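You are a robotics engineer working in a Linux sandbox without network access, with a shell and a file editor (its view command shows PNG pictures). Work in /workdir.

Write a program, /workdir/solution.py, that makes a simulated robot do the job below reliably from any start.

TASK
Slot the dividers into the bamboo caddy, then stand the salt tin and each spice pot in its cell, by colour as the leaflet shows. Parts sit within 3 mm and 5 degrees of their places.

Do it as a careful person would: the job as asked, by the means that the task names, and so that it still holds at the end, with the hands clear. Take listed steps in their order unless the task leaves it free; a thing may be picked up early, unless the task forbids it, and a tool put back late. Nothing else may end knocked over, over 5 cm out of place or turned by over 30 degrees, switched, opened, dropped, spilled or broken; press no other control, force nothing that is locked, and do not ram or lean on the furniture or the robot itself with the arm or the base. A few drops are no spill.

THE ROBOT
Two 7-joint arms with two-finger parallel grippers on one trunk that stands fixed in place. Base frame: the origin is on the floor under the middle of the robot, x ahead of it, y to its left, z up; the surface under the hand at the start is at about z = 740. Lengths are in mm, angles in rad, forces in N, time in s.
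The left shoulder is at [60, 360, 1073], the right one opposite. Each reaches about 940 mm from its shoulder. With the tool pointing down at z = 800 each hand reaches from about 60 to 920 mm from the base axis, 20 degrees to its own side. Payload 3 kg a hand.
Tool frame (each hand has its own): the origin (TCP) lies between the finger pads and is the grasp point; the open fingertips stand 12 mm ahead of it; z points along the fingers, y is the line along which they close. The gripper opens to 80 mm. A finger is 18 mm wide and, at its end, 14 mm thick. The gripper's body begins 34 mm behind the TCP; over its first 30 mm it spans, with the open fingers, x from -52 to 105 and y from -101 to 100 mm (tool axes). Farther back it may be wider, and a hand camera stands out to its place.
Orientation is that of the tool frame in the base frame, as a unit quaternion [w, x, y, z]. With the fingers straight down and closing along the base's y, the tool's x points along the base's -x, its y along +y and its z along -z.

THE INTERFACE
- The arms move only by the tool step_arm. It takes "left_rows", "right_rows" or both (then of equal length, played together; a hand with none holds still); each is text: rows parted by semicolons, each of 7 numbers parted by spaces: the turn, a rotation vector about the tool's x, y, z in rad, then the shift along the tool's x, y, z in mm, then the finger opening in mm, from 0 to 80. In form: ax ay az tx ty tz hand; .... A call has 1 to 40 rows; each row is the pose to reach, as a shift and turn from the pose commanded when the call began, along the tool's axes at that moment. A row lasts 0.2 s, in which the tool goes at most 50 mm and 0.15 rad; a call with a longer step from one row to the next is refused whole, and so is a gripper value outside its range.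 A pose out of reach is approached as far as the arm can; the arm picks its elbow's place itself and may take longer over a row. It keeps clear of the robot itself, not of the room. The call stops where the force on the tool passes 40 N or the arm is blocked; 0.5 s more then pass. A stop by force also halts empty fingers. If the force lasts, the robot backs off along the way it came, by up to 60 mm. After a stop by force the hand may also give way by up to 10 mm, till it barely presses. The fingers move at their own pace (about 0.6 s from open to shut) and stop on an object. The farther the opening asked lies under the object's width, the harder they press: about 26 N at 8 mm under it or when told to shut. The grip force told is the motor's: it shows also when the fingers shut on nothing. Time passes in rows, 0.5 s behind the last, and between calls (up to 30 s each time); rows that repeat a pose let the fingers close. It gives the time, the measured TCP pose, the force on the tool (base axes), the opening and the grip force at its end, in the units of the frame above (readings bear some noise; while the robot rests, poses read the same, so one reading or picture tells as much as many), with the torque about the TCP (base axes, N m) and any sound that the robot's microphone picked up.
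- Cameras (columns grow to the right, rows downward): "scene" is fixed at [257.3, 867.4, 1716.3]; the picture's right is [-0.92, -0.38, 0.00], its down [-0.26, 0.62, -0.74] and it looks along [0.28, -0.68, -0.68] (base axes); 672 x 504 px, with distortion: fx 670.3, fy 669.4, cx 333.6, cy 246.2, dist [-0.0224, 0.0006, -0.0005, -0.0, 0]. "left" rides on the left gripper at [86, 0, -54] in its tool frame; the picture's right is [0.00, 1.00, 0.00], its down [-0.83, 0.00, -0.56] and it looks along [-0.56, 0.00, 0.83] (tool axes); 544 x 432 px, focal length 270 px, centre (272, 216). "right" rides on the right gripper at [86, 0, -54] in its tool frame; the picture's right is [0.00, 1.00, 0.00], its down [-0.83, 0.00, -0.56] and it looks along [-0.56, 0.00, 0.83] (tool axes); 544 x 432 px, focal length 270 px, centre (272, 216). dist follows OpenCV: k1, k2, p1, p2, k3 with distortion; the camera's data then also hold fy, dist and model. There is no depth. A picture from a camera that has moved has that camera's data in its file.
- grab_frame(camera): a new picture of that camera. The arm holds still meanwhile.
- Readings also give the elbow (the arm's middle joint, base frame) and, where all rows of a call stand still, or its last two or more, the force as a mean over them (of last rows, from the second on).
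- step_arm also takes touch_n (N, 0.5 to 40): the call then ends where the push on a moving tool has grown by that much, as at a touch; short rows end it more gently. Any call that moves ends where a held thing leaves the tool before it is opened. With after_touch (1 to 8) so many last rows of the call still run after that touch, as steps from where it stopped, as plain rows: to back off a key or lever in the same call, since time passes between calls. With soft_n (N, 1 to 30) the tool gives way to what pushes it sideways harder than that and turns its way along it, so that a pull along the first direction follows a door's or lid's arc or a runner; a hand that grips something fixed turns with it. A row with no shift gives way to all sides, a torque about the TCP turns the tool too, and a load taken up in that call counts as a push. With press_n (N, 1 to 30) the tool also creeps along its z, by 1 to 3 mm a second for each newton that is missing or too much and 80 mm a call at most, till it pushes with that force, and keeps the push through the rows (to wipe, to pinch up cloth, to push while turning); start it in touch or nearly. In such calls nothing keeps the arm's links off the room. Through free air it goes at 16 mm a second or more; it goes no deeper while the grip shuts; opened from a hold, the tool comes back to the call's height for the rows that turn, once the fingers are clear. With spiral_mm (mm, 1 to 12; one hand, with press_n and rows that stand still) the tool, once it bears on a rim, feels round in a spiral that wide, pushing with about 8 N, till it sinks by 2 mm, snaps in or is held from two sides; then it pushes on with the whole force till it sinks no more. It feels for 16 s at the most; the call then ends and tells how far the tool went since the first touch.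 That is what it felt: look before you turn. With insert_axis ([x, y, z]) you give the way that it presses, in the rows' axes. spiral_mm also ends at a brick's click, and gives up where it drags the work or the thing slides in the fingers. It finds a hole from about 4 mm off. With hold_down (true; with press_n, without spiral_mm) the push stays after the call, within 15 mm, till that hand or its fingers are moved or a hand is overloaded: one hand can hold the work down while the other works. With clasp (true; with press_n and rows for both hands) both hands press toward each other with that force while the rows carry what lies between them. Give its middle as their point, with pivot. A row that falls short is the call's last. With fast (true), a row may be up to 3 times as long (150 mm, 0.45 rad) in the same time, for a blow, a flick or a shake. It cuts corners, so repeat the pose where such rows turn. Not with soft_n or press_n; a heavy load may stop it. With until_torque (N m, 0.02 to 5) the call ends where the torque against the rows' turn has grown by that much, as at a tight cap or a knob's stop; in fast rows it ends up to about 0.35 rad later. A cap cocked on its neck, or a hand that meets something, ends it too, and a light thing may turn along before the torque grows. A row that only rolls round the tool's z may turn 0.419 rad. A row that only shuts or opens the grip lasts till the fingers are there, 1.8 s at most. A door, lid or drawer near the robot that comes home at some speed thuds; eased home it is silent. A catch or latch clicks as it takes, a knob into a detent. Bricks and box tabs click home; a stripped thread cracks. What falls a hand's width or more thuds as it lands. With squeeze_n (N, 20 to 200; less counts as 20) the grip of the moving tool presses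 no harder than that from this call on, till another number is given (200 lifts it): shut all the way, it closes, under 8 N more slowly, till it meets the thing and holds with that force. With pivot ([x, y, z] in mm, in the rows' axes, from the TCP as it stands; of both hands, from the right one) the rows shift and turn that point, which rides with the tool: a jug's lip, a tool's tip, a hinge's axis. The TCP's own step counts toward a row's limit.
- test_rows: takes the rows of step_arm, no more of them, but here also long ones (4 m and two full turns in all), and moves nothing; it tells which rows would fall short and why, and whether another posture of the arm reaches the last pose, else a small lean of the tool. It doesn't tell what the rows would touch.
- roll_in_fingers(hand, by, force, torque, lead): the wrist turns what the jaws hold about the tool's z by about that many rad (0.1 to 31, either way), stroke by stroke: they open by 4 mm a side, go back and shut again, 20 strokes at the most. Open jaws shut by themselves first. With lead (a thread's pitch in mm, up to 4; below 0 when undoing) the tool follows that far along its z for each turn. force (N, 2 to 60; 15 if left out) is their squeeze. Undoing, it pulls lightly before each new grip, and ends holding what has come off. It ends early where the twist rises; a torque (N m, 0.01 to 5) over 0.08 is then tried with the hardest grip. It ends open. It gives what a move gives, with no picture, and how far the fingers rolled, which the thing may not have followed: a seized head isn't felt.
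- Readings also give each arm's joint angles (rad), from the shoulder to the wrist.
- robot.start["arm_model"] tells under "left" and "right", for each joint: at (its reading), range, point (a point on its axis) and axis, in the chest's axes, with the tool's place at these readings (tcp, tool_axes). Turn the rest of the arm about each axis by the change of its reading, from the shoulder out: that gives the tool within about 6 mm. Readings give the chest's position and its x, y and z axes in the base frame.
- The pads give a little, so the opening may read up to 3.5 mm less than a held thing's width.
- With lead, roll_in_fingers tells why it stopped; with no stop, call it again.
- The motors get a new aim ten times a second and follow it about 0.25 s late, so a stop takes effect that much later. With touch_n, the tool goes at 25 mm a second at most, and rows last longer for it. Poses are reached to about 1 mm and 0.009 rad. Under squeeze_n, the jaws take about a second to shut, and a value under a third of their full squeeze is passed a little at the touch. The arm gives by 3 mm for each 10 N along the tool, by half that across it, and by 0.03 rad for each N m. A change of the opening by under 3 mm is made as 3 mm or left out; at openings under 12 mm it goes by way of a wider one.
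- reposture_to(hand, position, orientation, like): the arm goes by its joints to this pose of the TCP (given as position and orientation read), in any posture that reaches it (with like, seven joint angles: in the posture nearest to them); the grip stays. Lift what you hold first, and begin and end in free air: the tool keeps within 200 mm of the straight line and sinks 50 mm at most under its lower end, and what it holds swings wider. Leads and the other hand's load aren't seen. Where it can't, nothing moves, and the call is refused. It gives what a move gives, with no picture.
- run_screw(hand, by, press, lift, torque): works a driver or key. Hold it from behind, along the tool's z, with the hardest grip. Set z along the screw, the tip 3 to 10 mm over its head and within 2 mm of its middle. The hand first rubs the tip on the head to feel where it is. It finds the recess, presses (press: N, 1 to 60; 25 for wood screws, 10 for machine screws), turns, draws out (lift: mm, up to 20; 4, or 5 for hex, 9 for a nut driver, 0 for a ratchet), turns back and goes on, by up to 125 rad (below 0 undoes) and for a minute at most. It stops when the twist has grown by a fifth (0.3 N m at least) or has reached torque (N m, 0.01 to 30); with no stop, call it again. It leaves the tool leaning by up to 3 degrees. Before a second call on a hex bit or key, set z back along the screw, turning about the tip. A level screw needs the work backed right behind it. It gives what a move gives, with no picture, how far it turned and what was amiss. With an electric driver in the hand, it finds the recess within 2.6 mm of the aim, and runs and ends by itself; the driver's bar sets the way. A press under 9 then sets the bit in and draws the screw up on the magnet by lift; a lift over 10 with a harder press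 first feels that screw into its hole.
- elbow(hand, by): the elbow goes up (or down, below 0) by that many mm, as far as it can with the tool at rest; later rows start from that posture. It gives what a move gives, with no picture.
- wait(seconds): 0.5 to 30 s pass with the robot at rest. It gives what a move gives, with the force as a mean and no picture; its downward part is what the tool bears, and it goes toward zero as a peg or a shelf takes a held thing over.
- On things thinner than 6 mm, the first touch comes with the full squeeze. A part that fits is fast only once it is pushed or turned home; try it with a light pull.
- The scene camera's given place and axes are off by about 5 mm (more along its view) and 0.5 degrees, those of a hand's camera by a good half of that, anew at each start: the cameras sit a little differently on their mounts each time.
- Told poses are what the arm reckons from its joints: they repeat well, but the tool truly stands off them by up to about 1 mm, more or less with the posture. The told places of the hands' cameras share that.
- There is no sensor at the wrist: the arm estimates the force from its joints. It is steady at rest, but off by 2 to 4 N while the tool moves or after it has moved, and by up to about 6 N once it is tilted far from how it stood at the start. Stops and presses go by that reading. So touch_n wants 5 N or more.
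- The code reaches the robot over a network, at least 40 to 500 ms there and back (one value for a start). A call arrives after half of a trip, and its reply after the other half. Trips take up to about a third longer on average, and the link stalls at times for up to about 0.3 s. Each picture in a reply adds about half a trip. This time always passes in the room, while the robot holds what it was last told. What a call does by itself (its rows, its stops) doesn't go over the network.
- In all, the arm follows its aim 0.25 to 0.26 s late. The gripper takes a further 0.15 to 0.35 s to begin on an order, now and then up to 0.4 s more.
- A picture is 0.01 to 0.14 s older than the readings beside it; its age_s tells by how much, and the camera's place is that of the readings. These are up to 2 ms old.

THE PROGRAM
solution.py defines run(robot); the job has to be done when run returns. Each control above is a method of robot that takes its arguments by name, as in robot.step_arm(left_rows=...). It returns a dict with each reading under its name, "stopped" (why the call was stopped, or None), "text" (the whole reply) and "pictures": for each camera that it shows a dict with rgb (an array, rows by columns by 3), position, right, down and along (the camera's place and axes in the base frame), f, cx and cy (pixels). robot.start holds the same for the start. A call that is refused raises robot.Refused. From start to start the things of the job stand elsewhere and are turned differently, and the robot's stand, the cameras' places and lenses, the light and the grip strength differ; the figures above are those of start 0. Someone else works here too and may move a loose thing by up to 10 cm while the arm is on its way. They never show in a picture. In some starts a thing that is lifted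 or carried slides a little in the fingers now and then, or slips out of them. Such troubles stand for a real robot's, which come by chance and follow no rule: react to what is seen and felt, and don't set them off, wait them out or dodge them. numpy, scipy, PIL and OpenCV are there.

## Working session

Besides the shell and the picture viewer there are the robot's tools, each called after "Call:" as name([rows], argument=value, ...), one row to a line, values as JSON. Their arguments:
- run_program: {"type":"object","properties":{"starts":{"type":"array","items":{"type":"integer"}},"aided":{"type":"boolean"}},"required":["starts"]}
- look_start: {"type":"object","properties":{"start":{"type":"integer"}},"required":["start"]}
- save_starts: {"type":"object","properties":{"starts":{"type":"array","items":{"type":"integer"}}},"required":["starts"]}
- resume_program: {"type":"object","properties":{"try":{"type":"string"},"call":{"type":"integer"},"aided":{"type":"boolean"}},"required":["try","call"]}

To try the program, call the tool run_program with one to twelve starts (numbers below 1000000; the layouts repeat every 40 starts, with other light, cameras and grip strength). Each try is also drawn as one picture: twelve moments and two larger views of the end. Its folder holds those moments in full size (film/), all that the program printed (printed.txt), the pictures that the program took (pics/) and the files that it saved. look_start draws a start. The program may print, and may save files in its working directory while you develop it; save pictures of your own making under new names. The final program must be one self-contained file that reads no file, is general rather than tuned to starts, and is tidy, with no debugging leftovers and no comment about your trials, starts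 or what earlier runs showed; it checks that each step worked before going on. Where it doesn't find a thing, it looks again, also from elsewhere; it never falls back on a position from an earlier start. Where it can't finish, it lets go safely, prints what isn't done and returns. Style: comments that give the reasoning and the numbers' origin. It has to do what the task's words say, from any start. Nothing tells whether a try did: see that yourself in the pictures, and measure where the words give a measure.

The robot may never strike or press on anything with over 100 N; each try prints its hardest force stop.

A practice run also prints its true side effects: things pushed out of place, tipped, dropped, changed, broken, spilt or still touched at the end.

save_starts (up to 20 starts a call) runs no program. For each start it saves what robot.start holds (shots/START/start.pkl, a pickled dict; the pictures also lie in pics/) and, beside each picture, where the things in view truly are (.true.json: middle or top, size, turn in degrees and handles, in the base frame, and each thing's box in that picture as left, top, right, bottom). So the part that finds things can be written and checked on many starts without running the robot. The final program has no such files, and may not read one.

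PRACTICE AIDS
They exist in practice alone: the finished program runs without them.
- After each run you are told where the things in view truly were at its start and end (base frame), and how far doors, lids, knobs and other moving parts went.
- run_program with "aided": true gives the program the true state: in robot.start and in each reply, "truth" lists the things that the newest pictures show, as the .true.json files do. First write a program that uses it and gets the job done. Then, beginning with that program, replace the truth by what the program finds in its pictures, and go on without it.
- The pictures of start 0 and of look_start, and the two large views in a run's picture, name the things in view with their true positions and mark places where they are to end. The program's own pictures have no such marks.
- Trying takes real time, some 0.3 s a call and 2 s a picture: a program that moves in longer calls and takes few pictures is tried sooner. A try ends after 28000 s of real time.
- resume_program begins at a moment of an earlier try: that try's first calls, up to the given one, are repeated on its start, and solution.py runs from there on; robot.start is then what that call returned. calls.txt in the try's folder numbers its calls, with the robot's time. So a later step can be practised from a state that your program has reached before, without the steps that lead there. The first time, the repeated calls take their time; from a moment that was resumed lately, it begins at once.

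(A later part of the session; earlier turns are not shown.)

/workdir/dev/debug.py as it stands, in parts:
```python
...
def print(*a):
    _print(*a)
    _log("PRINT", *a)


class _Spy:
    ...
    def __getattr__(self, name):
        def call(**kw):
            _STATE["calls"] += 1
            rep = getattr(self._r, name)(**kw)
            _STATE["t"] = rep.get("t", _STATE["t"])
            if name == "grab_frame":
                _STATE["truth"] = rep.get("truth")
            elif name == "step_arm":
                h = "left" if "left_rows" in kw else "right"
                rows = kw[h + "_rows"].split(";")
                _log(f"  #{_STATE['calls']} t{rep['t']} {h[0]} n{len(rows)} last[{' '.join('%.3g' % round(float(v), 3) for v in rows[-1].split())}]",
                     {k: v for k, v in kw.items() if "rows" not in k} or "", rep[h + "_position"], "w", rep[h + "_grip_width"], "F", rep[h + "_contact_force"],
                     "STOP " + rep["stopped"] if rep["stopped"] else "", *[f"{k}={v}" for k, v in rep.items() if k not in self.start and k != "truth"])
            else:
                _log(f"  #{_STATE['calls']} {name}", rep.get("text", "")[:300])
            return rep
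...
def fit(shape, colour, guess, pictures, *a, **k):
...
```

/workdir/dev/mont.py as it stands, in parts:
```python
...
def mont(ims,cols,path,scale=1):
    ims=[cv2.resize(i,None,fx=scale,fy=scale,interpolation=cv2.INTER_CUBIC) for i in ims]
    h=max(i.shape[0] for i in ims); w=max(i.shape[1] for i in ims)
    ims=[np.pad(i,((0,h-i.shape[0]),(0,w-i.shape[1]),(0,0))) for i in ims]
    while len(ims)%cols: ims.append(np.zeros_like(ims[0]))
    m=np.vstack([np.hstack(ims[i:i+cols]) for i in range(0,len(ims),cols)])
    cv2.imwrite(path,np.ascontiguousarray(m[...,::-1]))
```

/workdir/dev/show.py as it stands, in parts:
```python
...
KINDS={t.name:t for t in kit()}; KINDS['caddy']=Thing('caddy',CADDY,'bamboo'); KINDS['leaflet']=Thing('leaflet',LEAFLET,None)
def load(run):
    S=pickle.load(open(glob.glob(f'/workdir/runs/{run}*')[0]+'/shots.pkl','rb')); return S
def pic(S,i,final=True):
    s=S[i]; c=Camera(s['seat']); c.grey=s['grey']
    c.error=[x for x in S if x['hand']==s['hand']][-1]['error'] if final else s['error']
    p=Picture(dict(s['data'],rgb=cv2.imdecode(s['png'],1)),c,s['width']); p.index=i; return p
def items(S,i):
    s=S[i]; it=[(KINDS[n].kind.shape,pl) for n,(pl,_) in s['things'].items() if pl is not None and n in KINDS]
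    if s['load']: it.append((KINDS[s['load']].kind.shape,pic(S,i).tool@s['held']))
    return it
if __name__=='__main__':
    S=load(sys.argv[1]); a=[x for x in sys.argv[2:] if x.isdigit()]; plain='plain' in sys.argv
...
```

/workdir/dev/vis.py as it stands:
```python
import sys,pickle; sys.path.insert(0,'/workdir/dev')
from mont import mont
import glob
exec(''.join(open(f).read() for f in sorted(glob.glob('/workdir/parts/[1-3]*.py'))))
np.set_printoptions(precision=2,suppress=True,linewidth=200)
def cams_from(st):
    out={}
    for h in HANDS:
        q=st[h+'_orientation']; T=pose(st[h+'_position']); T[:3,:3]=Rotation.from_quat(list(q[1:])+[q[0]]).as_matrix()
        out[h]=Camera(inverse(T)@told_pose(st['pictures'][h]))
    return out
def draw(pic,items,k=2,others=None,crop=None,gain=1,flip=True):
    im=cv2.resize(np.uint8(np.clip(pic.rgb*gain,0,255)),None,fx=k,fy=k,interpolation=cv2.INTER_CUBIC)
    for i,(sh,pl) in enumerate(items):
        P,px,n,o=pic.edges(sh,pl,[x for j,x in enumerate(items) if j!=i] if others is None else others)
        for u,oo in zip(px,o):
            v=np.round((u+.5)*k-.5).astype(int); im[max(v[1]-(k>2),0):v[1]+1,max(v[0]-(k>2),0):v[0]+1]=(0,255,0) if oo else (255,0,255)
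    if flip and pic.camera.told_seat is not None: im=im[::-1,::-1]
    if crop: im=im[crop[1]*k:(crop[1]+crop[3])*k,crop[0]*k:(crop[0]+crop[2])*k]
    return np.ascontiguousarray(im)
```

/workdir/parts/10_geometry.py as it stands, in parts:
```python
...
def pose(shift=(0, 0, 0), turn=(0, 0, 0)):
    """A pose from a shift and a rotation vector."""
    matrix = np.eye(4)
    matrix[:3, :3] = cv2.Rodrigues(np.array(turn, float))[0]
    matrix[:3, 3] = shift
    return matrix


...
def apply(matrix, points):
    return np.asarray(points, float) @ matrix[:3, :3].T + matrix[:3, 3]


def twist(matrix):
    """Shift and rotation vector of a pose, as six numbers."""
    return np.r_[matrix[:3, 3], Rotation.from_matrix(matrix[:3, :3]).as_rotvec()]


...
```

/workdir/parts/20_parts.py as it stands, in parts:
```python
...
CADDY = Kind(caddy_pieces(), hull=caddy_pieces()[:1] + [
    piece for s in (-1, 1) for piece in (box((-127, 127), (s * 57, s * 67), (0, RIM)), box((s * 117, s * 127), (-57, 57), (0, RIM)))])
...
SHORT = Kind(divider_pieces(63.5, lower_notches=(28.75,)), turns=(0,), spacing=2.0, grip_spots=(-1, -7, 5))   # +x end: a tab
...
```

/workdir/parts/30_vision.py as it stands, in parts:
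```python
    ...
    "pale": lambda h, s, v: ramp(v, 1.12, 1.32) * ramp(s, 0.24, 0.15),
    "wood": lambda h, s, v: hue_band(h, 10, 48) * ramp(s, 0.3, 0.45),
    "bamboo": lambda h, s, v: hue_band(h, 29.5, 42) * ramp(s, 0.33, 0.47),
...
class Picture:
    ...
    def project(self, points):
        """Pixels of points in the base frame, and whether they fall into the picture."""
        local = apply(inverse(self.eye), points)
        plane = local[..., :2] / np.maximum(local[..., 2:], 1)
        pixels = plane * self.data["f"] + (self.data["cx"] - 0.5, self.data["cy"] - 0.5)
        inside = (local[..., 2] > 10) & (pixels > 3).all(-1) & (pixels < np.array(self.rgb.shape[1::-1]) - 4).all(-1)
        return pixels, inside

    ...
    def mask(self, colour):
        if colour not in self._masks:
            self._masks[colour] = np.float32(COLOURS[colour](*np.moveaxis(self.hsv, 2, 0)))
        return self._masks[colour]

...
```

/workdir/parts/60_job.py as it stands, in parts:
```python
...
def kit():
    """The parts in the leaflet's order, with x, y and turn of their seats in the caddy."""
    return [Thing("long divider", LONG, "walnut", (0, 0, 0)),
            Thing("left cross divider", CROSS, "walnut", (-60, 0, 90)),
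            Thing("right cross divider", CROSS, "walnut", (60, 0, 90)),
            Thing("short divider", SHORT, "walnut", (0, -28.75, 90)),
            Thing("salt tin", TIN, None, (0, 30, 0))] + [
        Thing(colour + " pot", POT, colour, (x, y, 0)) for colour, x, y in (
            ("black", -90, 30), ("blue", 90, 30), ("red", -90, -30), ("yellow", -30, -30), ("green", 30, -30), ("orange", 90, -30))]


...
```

View /workdir/pics/m.png

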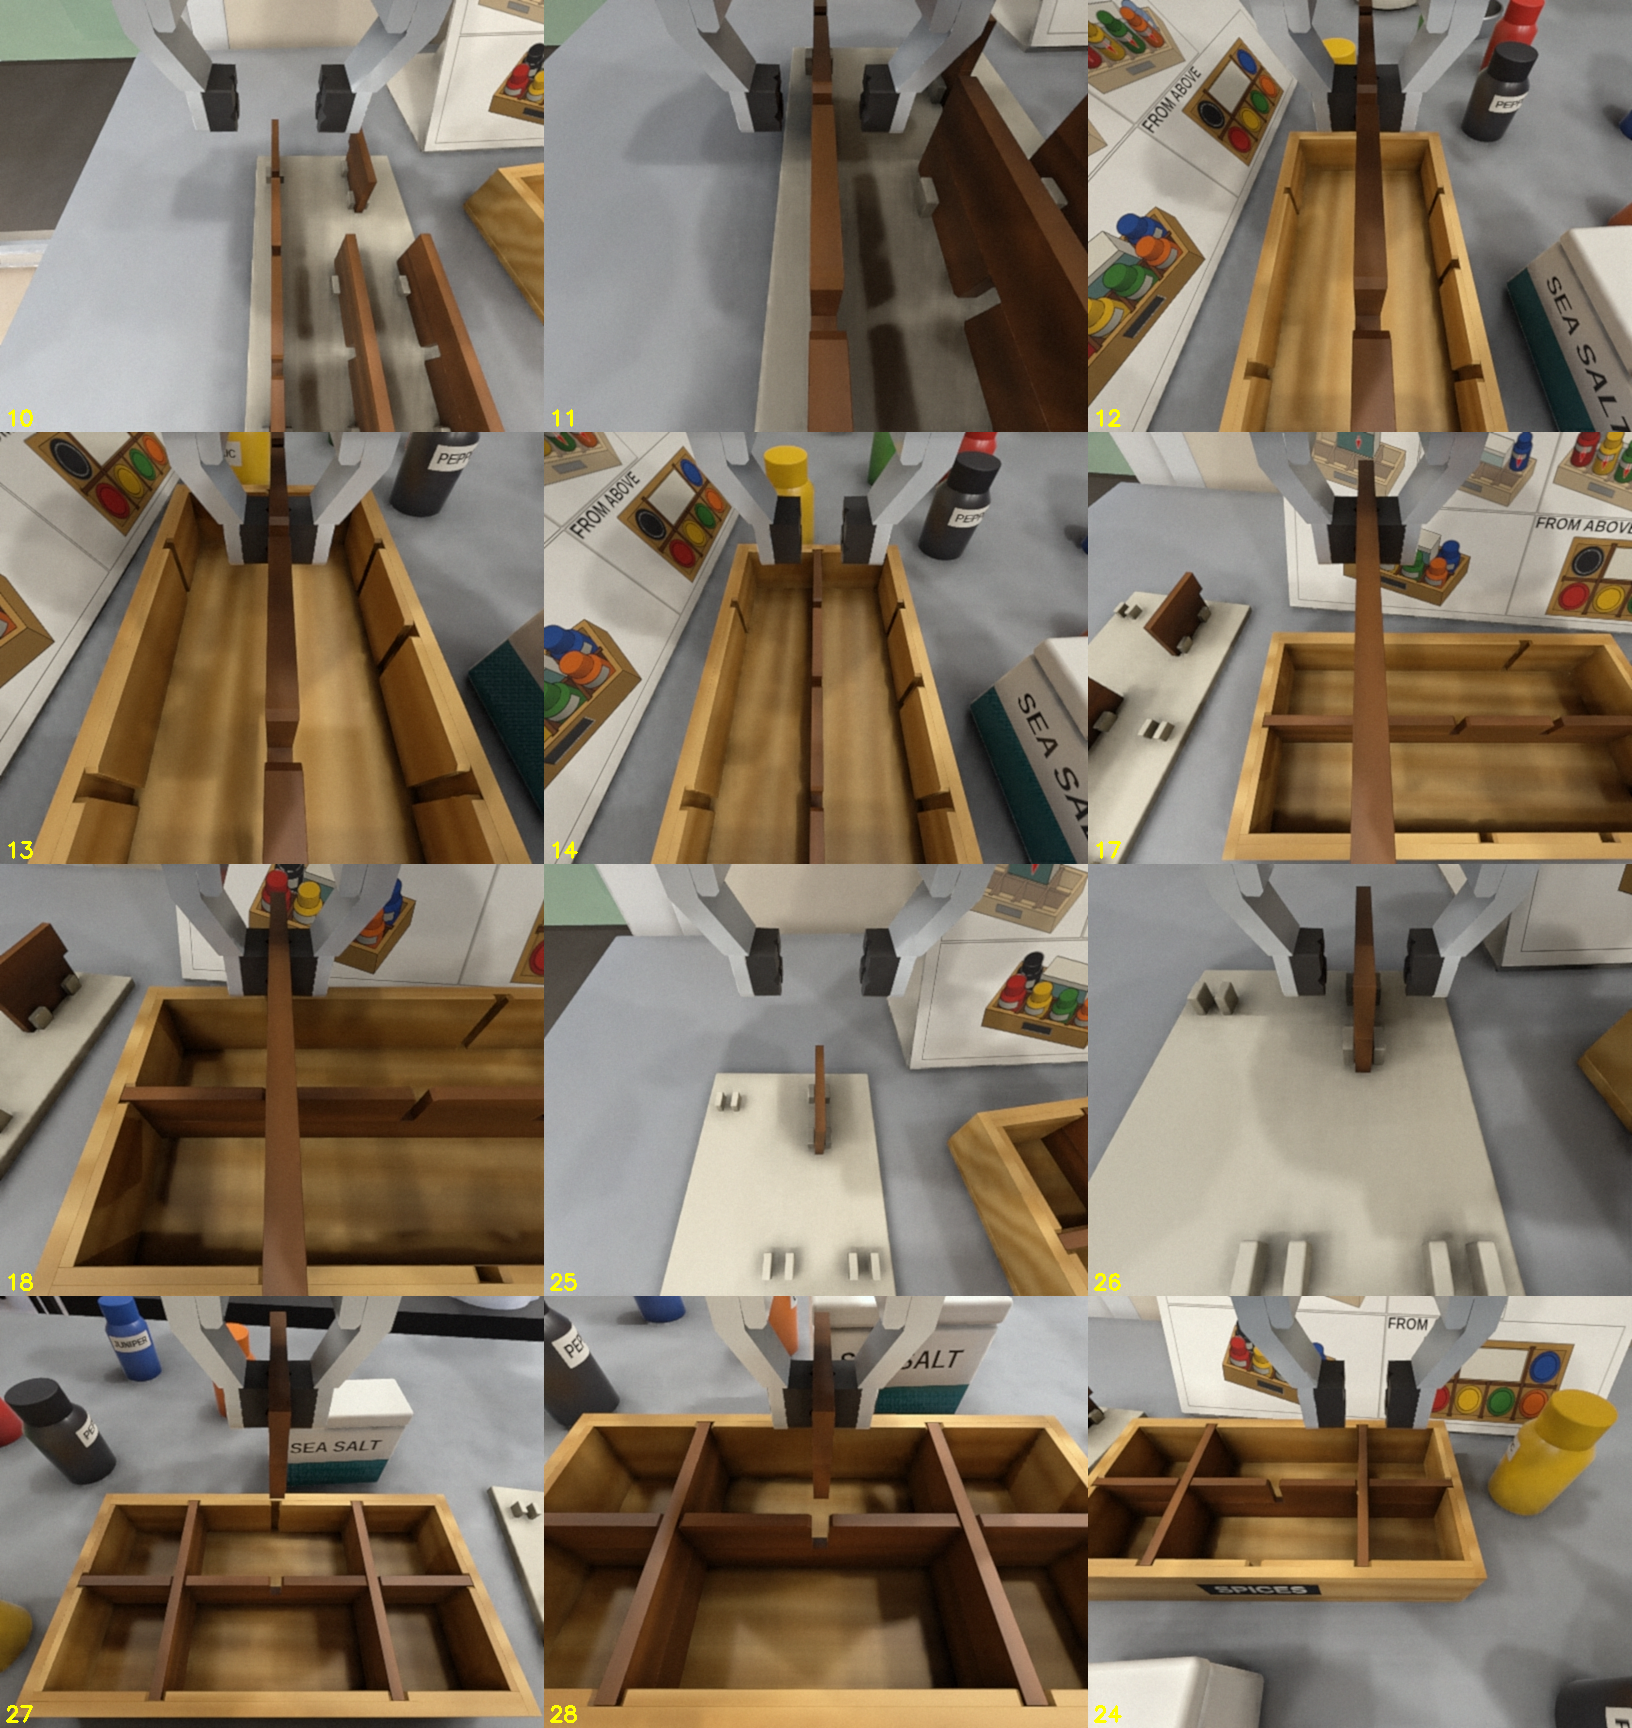

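```bash
cd /workdir && sed -i 's/if k not in self.start and k != "truth"\]/if k not in self.start and k != "truth" and "allow" not in k and "mean force" not in k]/' dev/debug.py && cat > dev/t7.py <<'EOF'
exec(open('/workdir/dev/show.py').read().replace("__name__=='__main__'","0"))
S=load('007')
ims=[]
for i in (4,5,6):
    p=pic(S,i,False); th=S[i]['things']; oth=[(KINDS[n].kind.shape,pl) for n,(pl,_) in th.items() if n!='caddy']
    for d in (5,10,15):
        r=fit(CADDY.shape,'bamboo',th['caddy'][0],[p],oth,(30,30,5,.008,.008,.3),doubt=d)
        print(i,d,r.place[:3,3],np.degrees(twist(r.place)[3:]),r.support,r.count)
    ims.append(draw(p,[(CADDY.shape,th['caddy'][0])],1,oth)); ims.append(np.uint8(np.dstack([p.mask('bamboo')*255]*3))[::-1,::-1])
mont(ims[::2]+ims[1::2],3,'pics/m.png')
EOF
python dev/t7.py
```

```text
4 5 [709.31   3.84 737.6 ] [-0.1   0.13 96.77] 0.9412780656303973 545
4 10 [711.26   1.14 734.82] [-0.64 -1.16 96.87] 0.6383701188455009 376
4 15 [711.86   0.08 734.01] [-0.69 -1.63 96.97] 0.6162988115449916 363
5 5 [716.3   -0.48 728.96] [-0.49  0.1  95.01] 0.37967914438502676 213
5 10 [715.74  -0.76 728.23] [-0.4   0.17 95.47] 0.41532976827094475 233
5 15 [715.79  -0.79 728.08] [-0.46  0.13 95.51] 0.41711229946524064 234
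6 5 [712.46  -0.28 737.23] [-0.27  0.12 96.83] 0.9728033472803347 465
6 10 [713.01  -1.71 727.34] [-0.55  0.39 96.8 ] 0.6778242677824268 324
6 15 [713.    -1.71 727.37] [-0.56  0.4  96.79] 0.6841004184100419 327
```

View /workdir/pics/m.png

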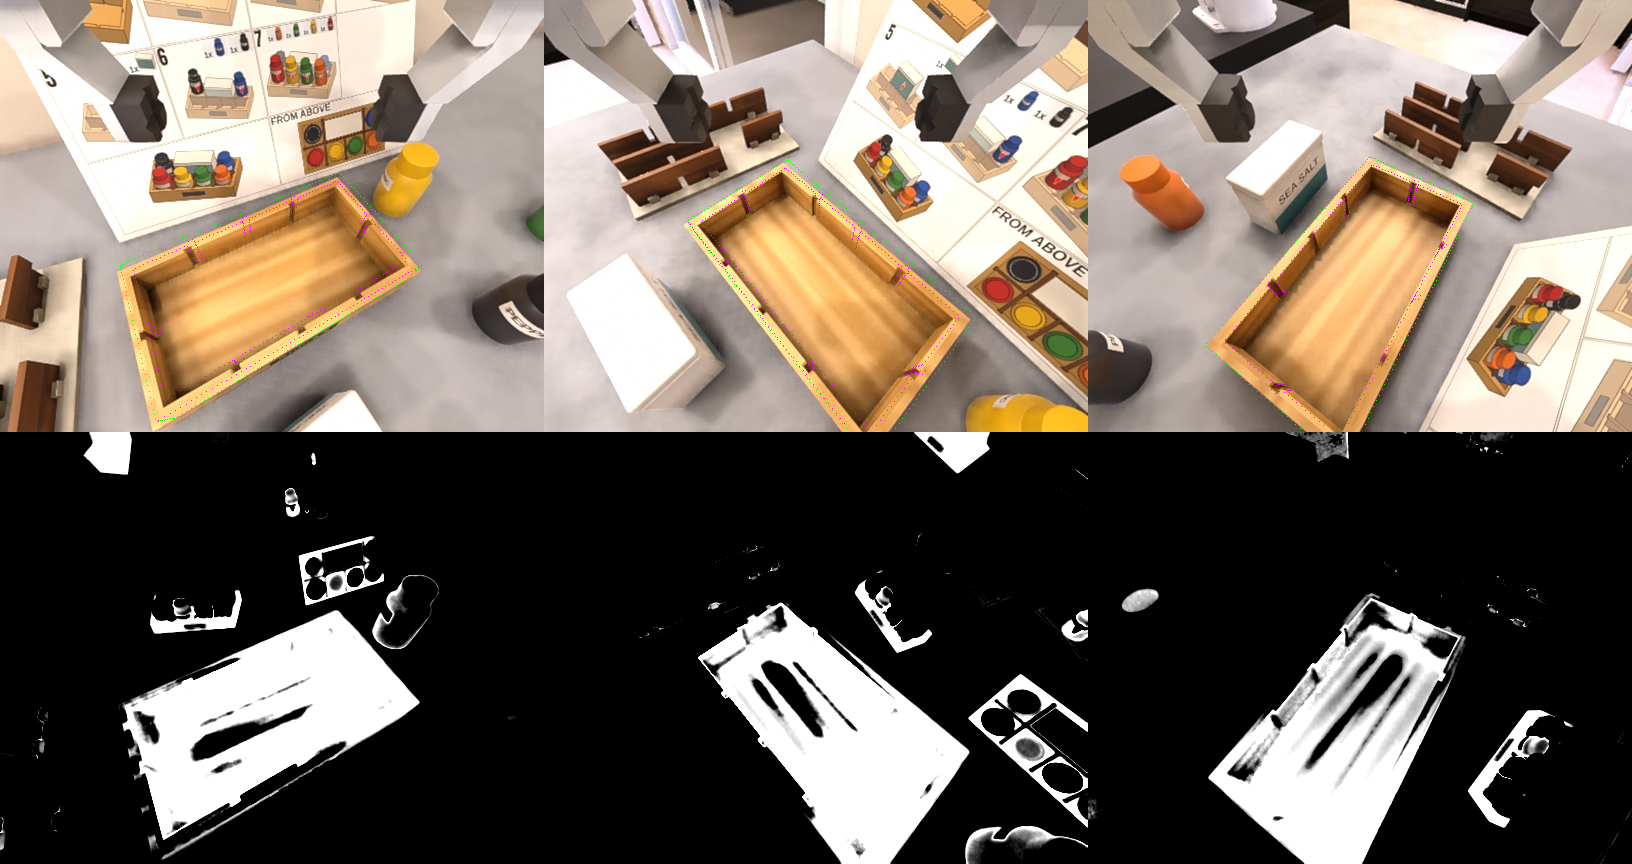

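```bash
cd /workdir && sed -i 's/"wood": lambda h, s, v: hue_band(h, 10, 48) \* ramp(s, 0.3, 0.45),/"wood": lambda h, s, v: hue_band(h, 10, 62) * ramp(s, 0.25, 0.4),/' parts/30_vision.py && cat > dev/t7.py <<'EOF'
exec(open('/workdir/dev/show.py').read().replace("__name__=='__main__'","0"))
S=load('007'); rng=np.random.default_rng(0)
for idx in ((4,5,6),(7,8,9)):
  for col in ('bamboo','wood',None):
    out=[]
    for k in range(8):
        P=[pic(S,i,False) for i in idx]
        for p in P: p.camera=P[0].camera
        th=S[idx[0]]['things']; oth=[(KINDS[n].kind.shape,pl) for n,(pl,_) in th.items() if n!='caddy']
        P[0].camera.error=pose(rng.normal(0,2,3),rng.normal(0,.004,3))
        r=fit(CADDY.shape,col,th['caddy'][0]@pose((*rng.normal(0,3,2),0),(0,0,rng.normal(0,.01))),P,oth,doubt=10,calibrate=True)
        out.append(round(r.support,2))
    print(idx,col,*out,twist(P[0].camera.error)*(1,1,1,57,57,57),r.place[:3,3])
# short
th=S[10]['things']; oth=[(KINDS[n].kind.shape,pl) for n,(pl,_) in th.items() if n!='short divider']
T=pose((785,229,748),(0,0,np.radians(-2.3)))
for idx in ((0,),(1,),(7,),(8,),(9,),(10,),(12,),(17,),(25,),(26,)):
    P=[pic(S,i) for i in idx]; o=[]
    for col in ('walnut',None):
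      for f in (0,np.pi):
        r=fit(SHORT.shape,col,T@pose(turn=(0,0,f)),P,oth,doubt=4); o.append(f'{r.support:.2f}/{r.count} {r.place[0,3]-785:.1f}')
    print(idx,o)
EOF
python dev/t7.py
```

```text
(4, 5, 6) bamboo 0.79 0.54 0.54 0.51 0.93 0.95 0.57 0.55 [-1.92  5.26 -7.25  0.11  0.19  0.09] [713.37  -0.47 740.1 ]
(4, 5, 6) wood 0.95 0.95 0.95 0.95 0.95 0.95 0.95 0.95 [-0.86  2.85 -1.02 -0.18  0.03 -0.01] [711.37   2.34 740.19]
(4, 5, 6) None 0.95 0.71 0.95 0.56 0.95 0.6 0.95 0.95 [-1.83  3.02 -0.94 -0.13  0.29 -0.36] [711.34   2.29 740.15]
(7, 8, 9) bamboo 0.92 0.92 0.92 0.92 0.92 0.91 0.92 0.91 [ 2.07 -2.5  -0.96  0.14  0.14 -0.47] [710.96   2.48 740.12]
(7, 8, 9) wood 0.92 0.92 0.92 0.92 0.92 0.92 0.92 0.92 [ 2.7  -2.43 -0.94  0.16 -0.06 -0.08] [710.99   2.52 740.12]
(7, 8, 9) None 0.79 0.92 0.92 0.92 0.92 0.92 0.92 0.92 [ 2.65 -2.6  -0.98  0.11 -0.11  0.1 ] [710.98   2.49 740.15]
(0,) ['0.88/98 -0.9', '0.85/97 -1.2', '0.88/98 -0.9', '0.85/97 -1.2']
(1,) ['0.79/129 -0.6', '0.76/126 -1.0', '0.80/130 -0.6', '0.76/126 -1.0']
(7,) ['0.71/86 0.4', '0.59/71 0.4', '0.71/86 0.4', '0.65/80 -2.3']
(8,) ['0.83/5 -0.6', '1.00/6 -6.6', '1.00/4 1.6', '0.83/5 -7.0']
(9,) ['0.00/0 0.0', '0.00/0 0.0', '0.00/0 0.0', '0.00/0 0.0']
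(10,) ['0.79/97 -0.0', '0.65/81 -0.3', '0.80/98 -0.0', '0.68/83 -0.0']
(12,) ['0.00/0 0.0', '0.00/0 0.0', '0.00/0 0.0', '0.00/0 0.0']
(17,) ['0.92/149 -0.1', '0.75/121 -0.3', '0.92/149 -0.1', '0.75/121 -0.3']
(25,) ['0.78/126 -0.7', '0.67/71 -0.8', '0.78/126 -0.7', '0.68/106 -0.8']
(26,) ['0.85/94 -2.4', '0.83/88 -7.1', '0.91/101 -0.6', '0.86/93 -1.3']
```

```bash
cd /workdir && cat > dev/t7.py <<'EOF'
exec(open('/workdir/dev/show.py').read().replace("__name__=='__main__'","0"))
S=load('007'); ims=[]
th=S[10]['things']; oth=[]
T=pose((785,229,748),(0,0,np.radians(-2.3)))
for i in (17,25,26,10):
    p=pic(S,i); r=fit(SHORT.shape,'walnut',T,[p],oth,doubt=2)
    c=p.project(apply(r.place,SHORT.shape.centre))[0]; c=(np.array([544,432])-c).astype(int)
    w=70 if i!=26 else 100
    crop=(max(c[0]-35,0),max(c[1]-w,0),80,2*w)
    ims.append(draw(p,[(SHORT.shape,r.place)],5,oth,crop,1.5))
mont(ims,4,'pics/m.png')
EOF
python dev/t7.py
```

```text
(no output)
```

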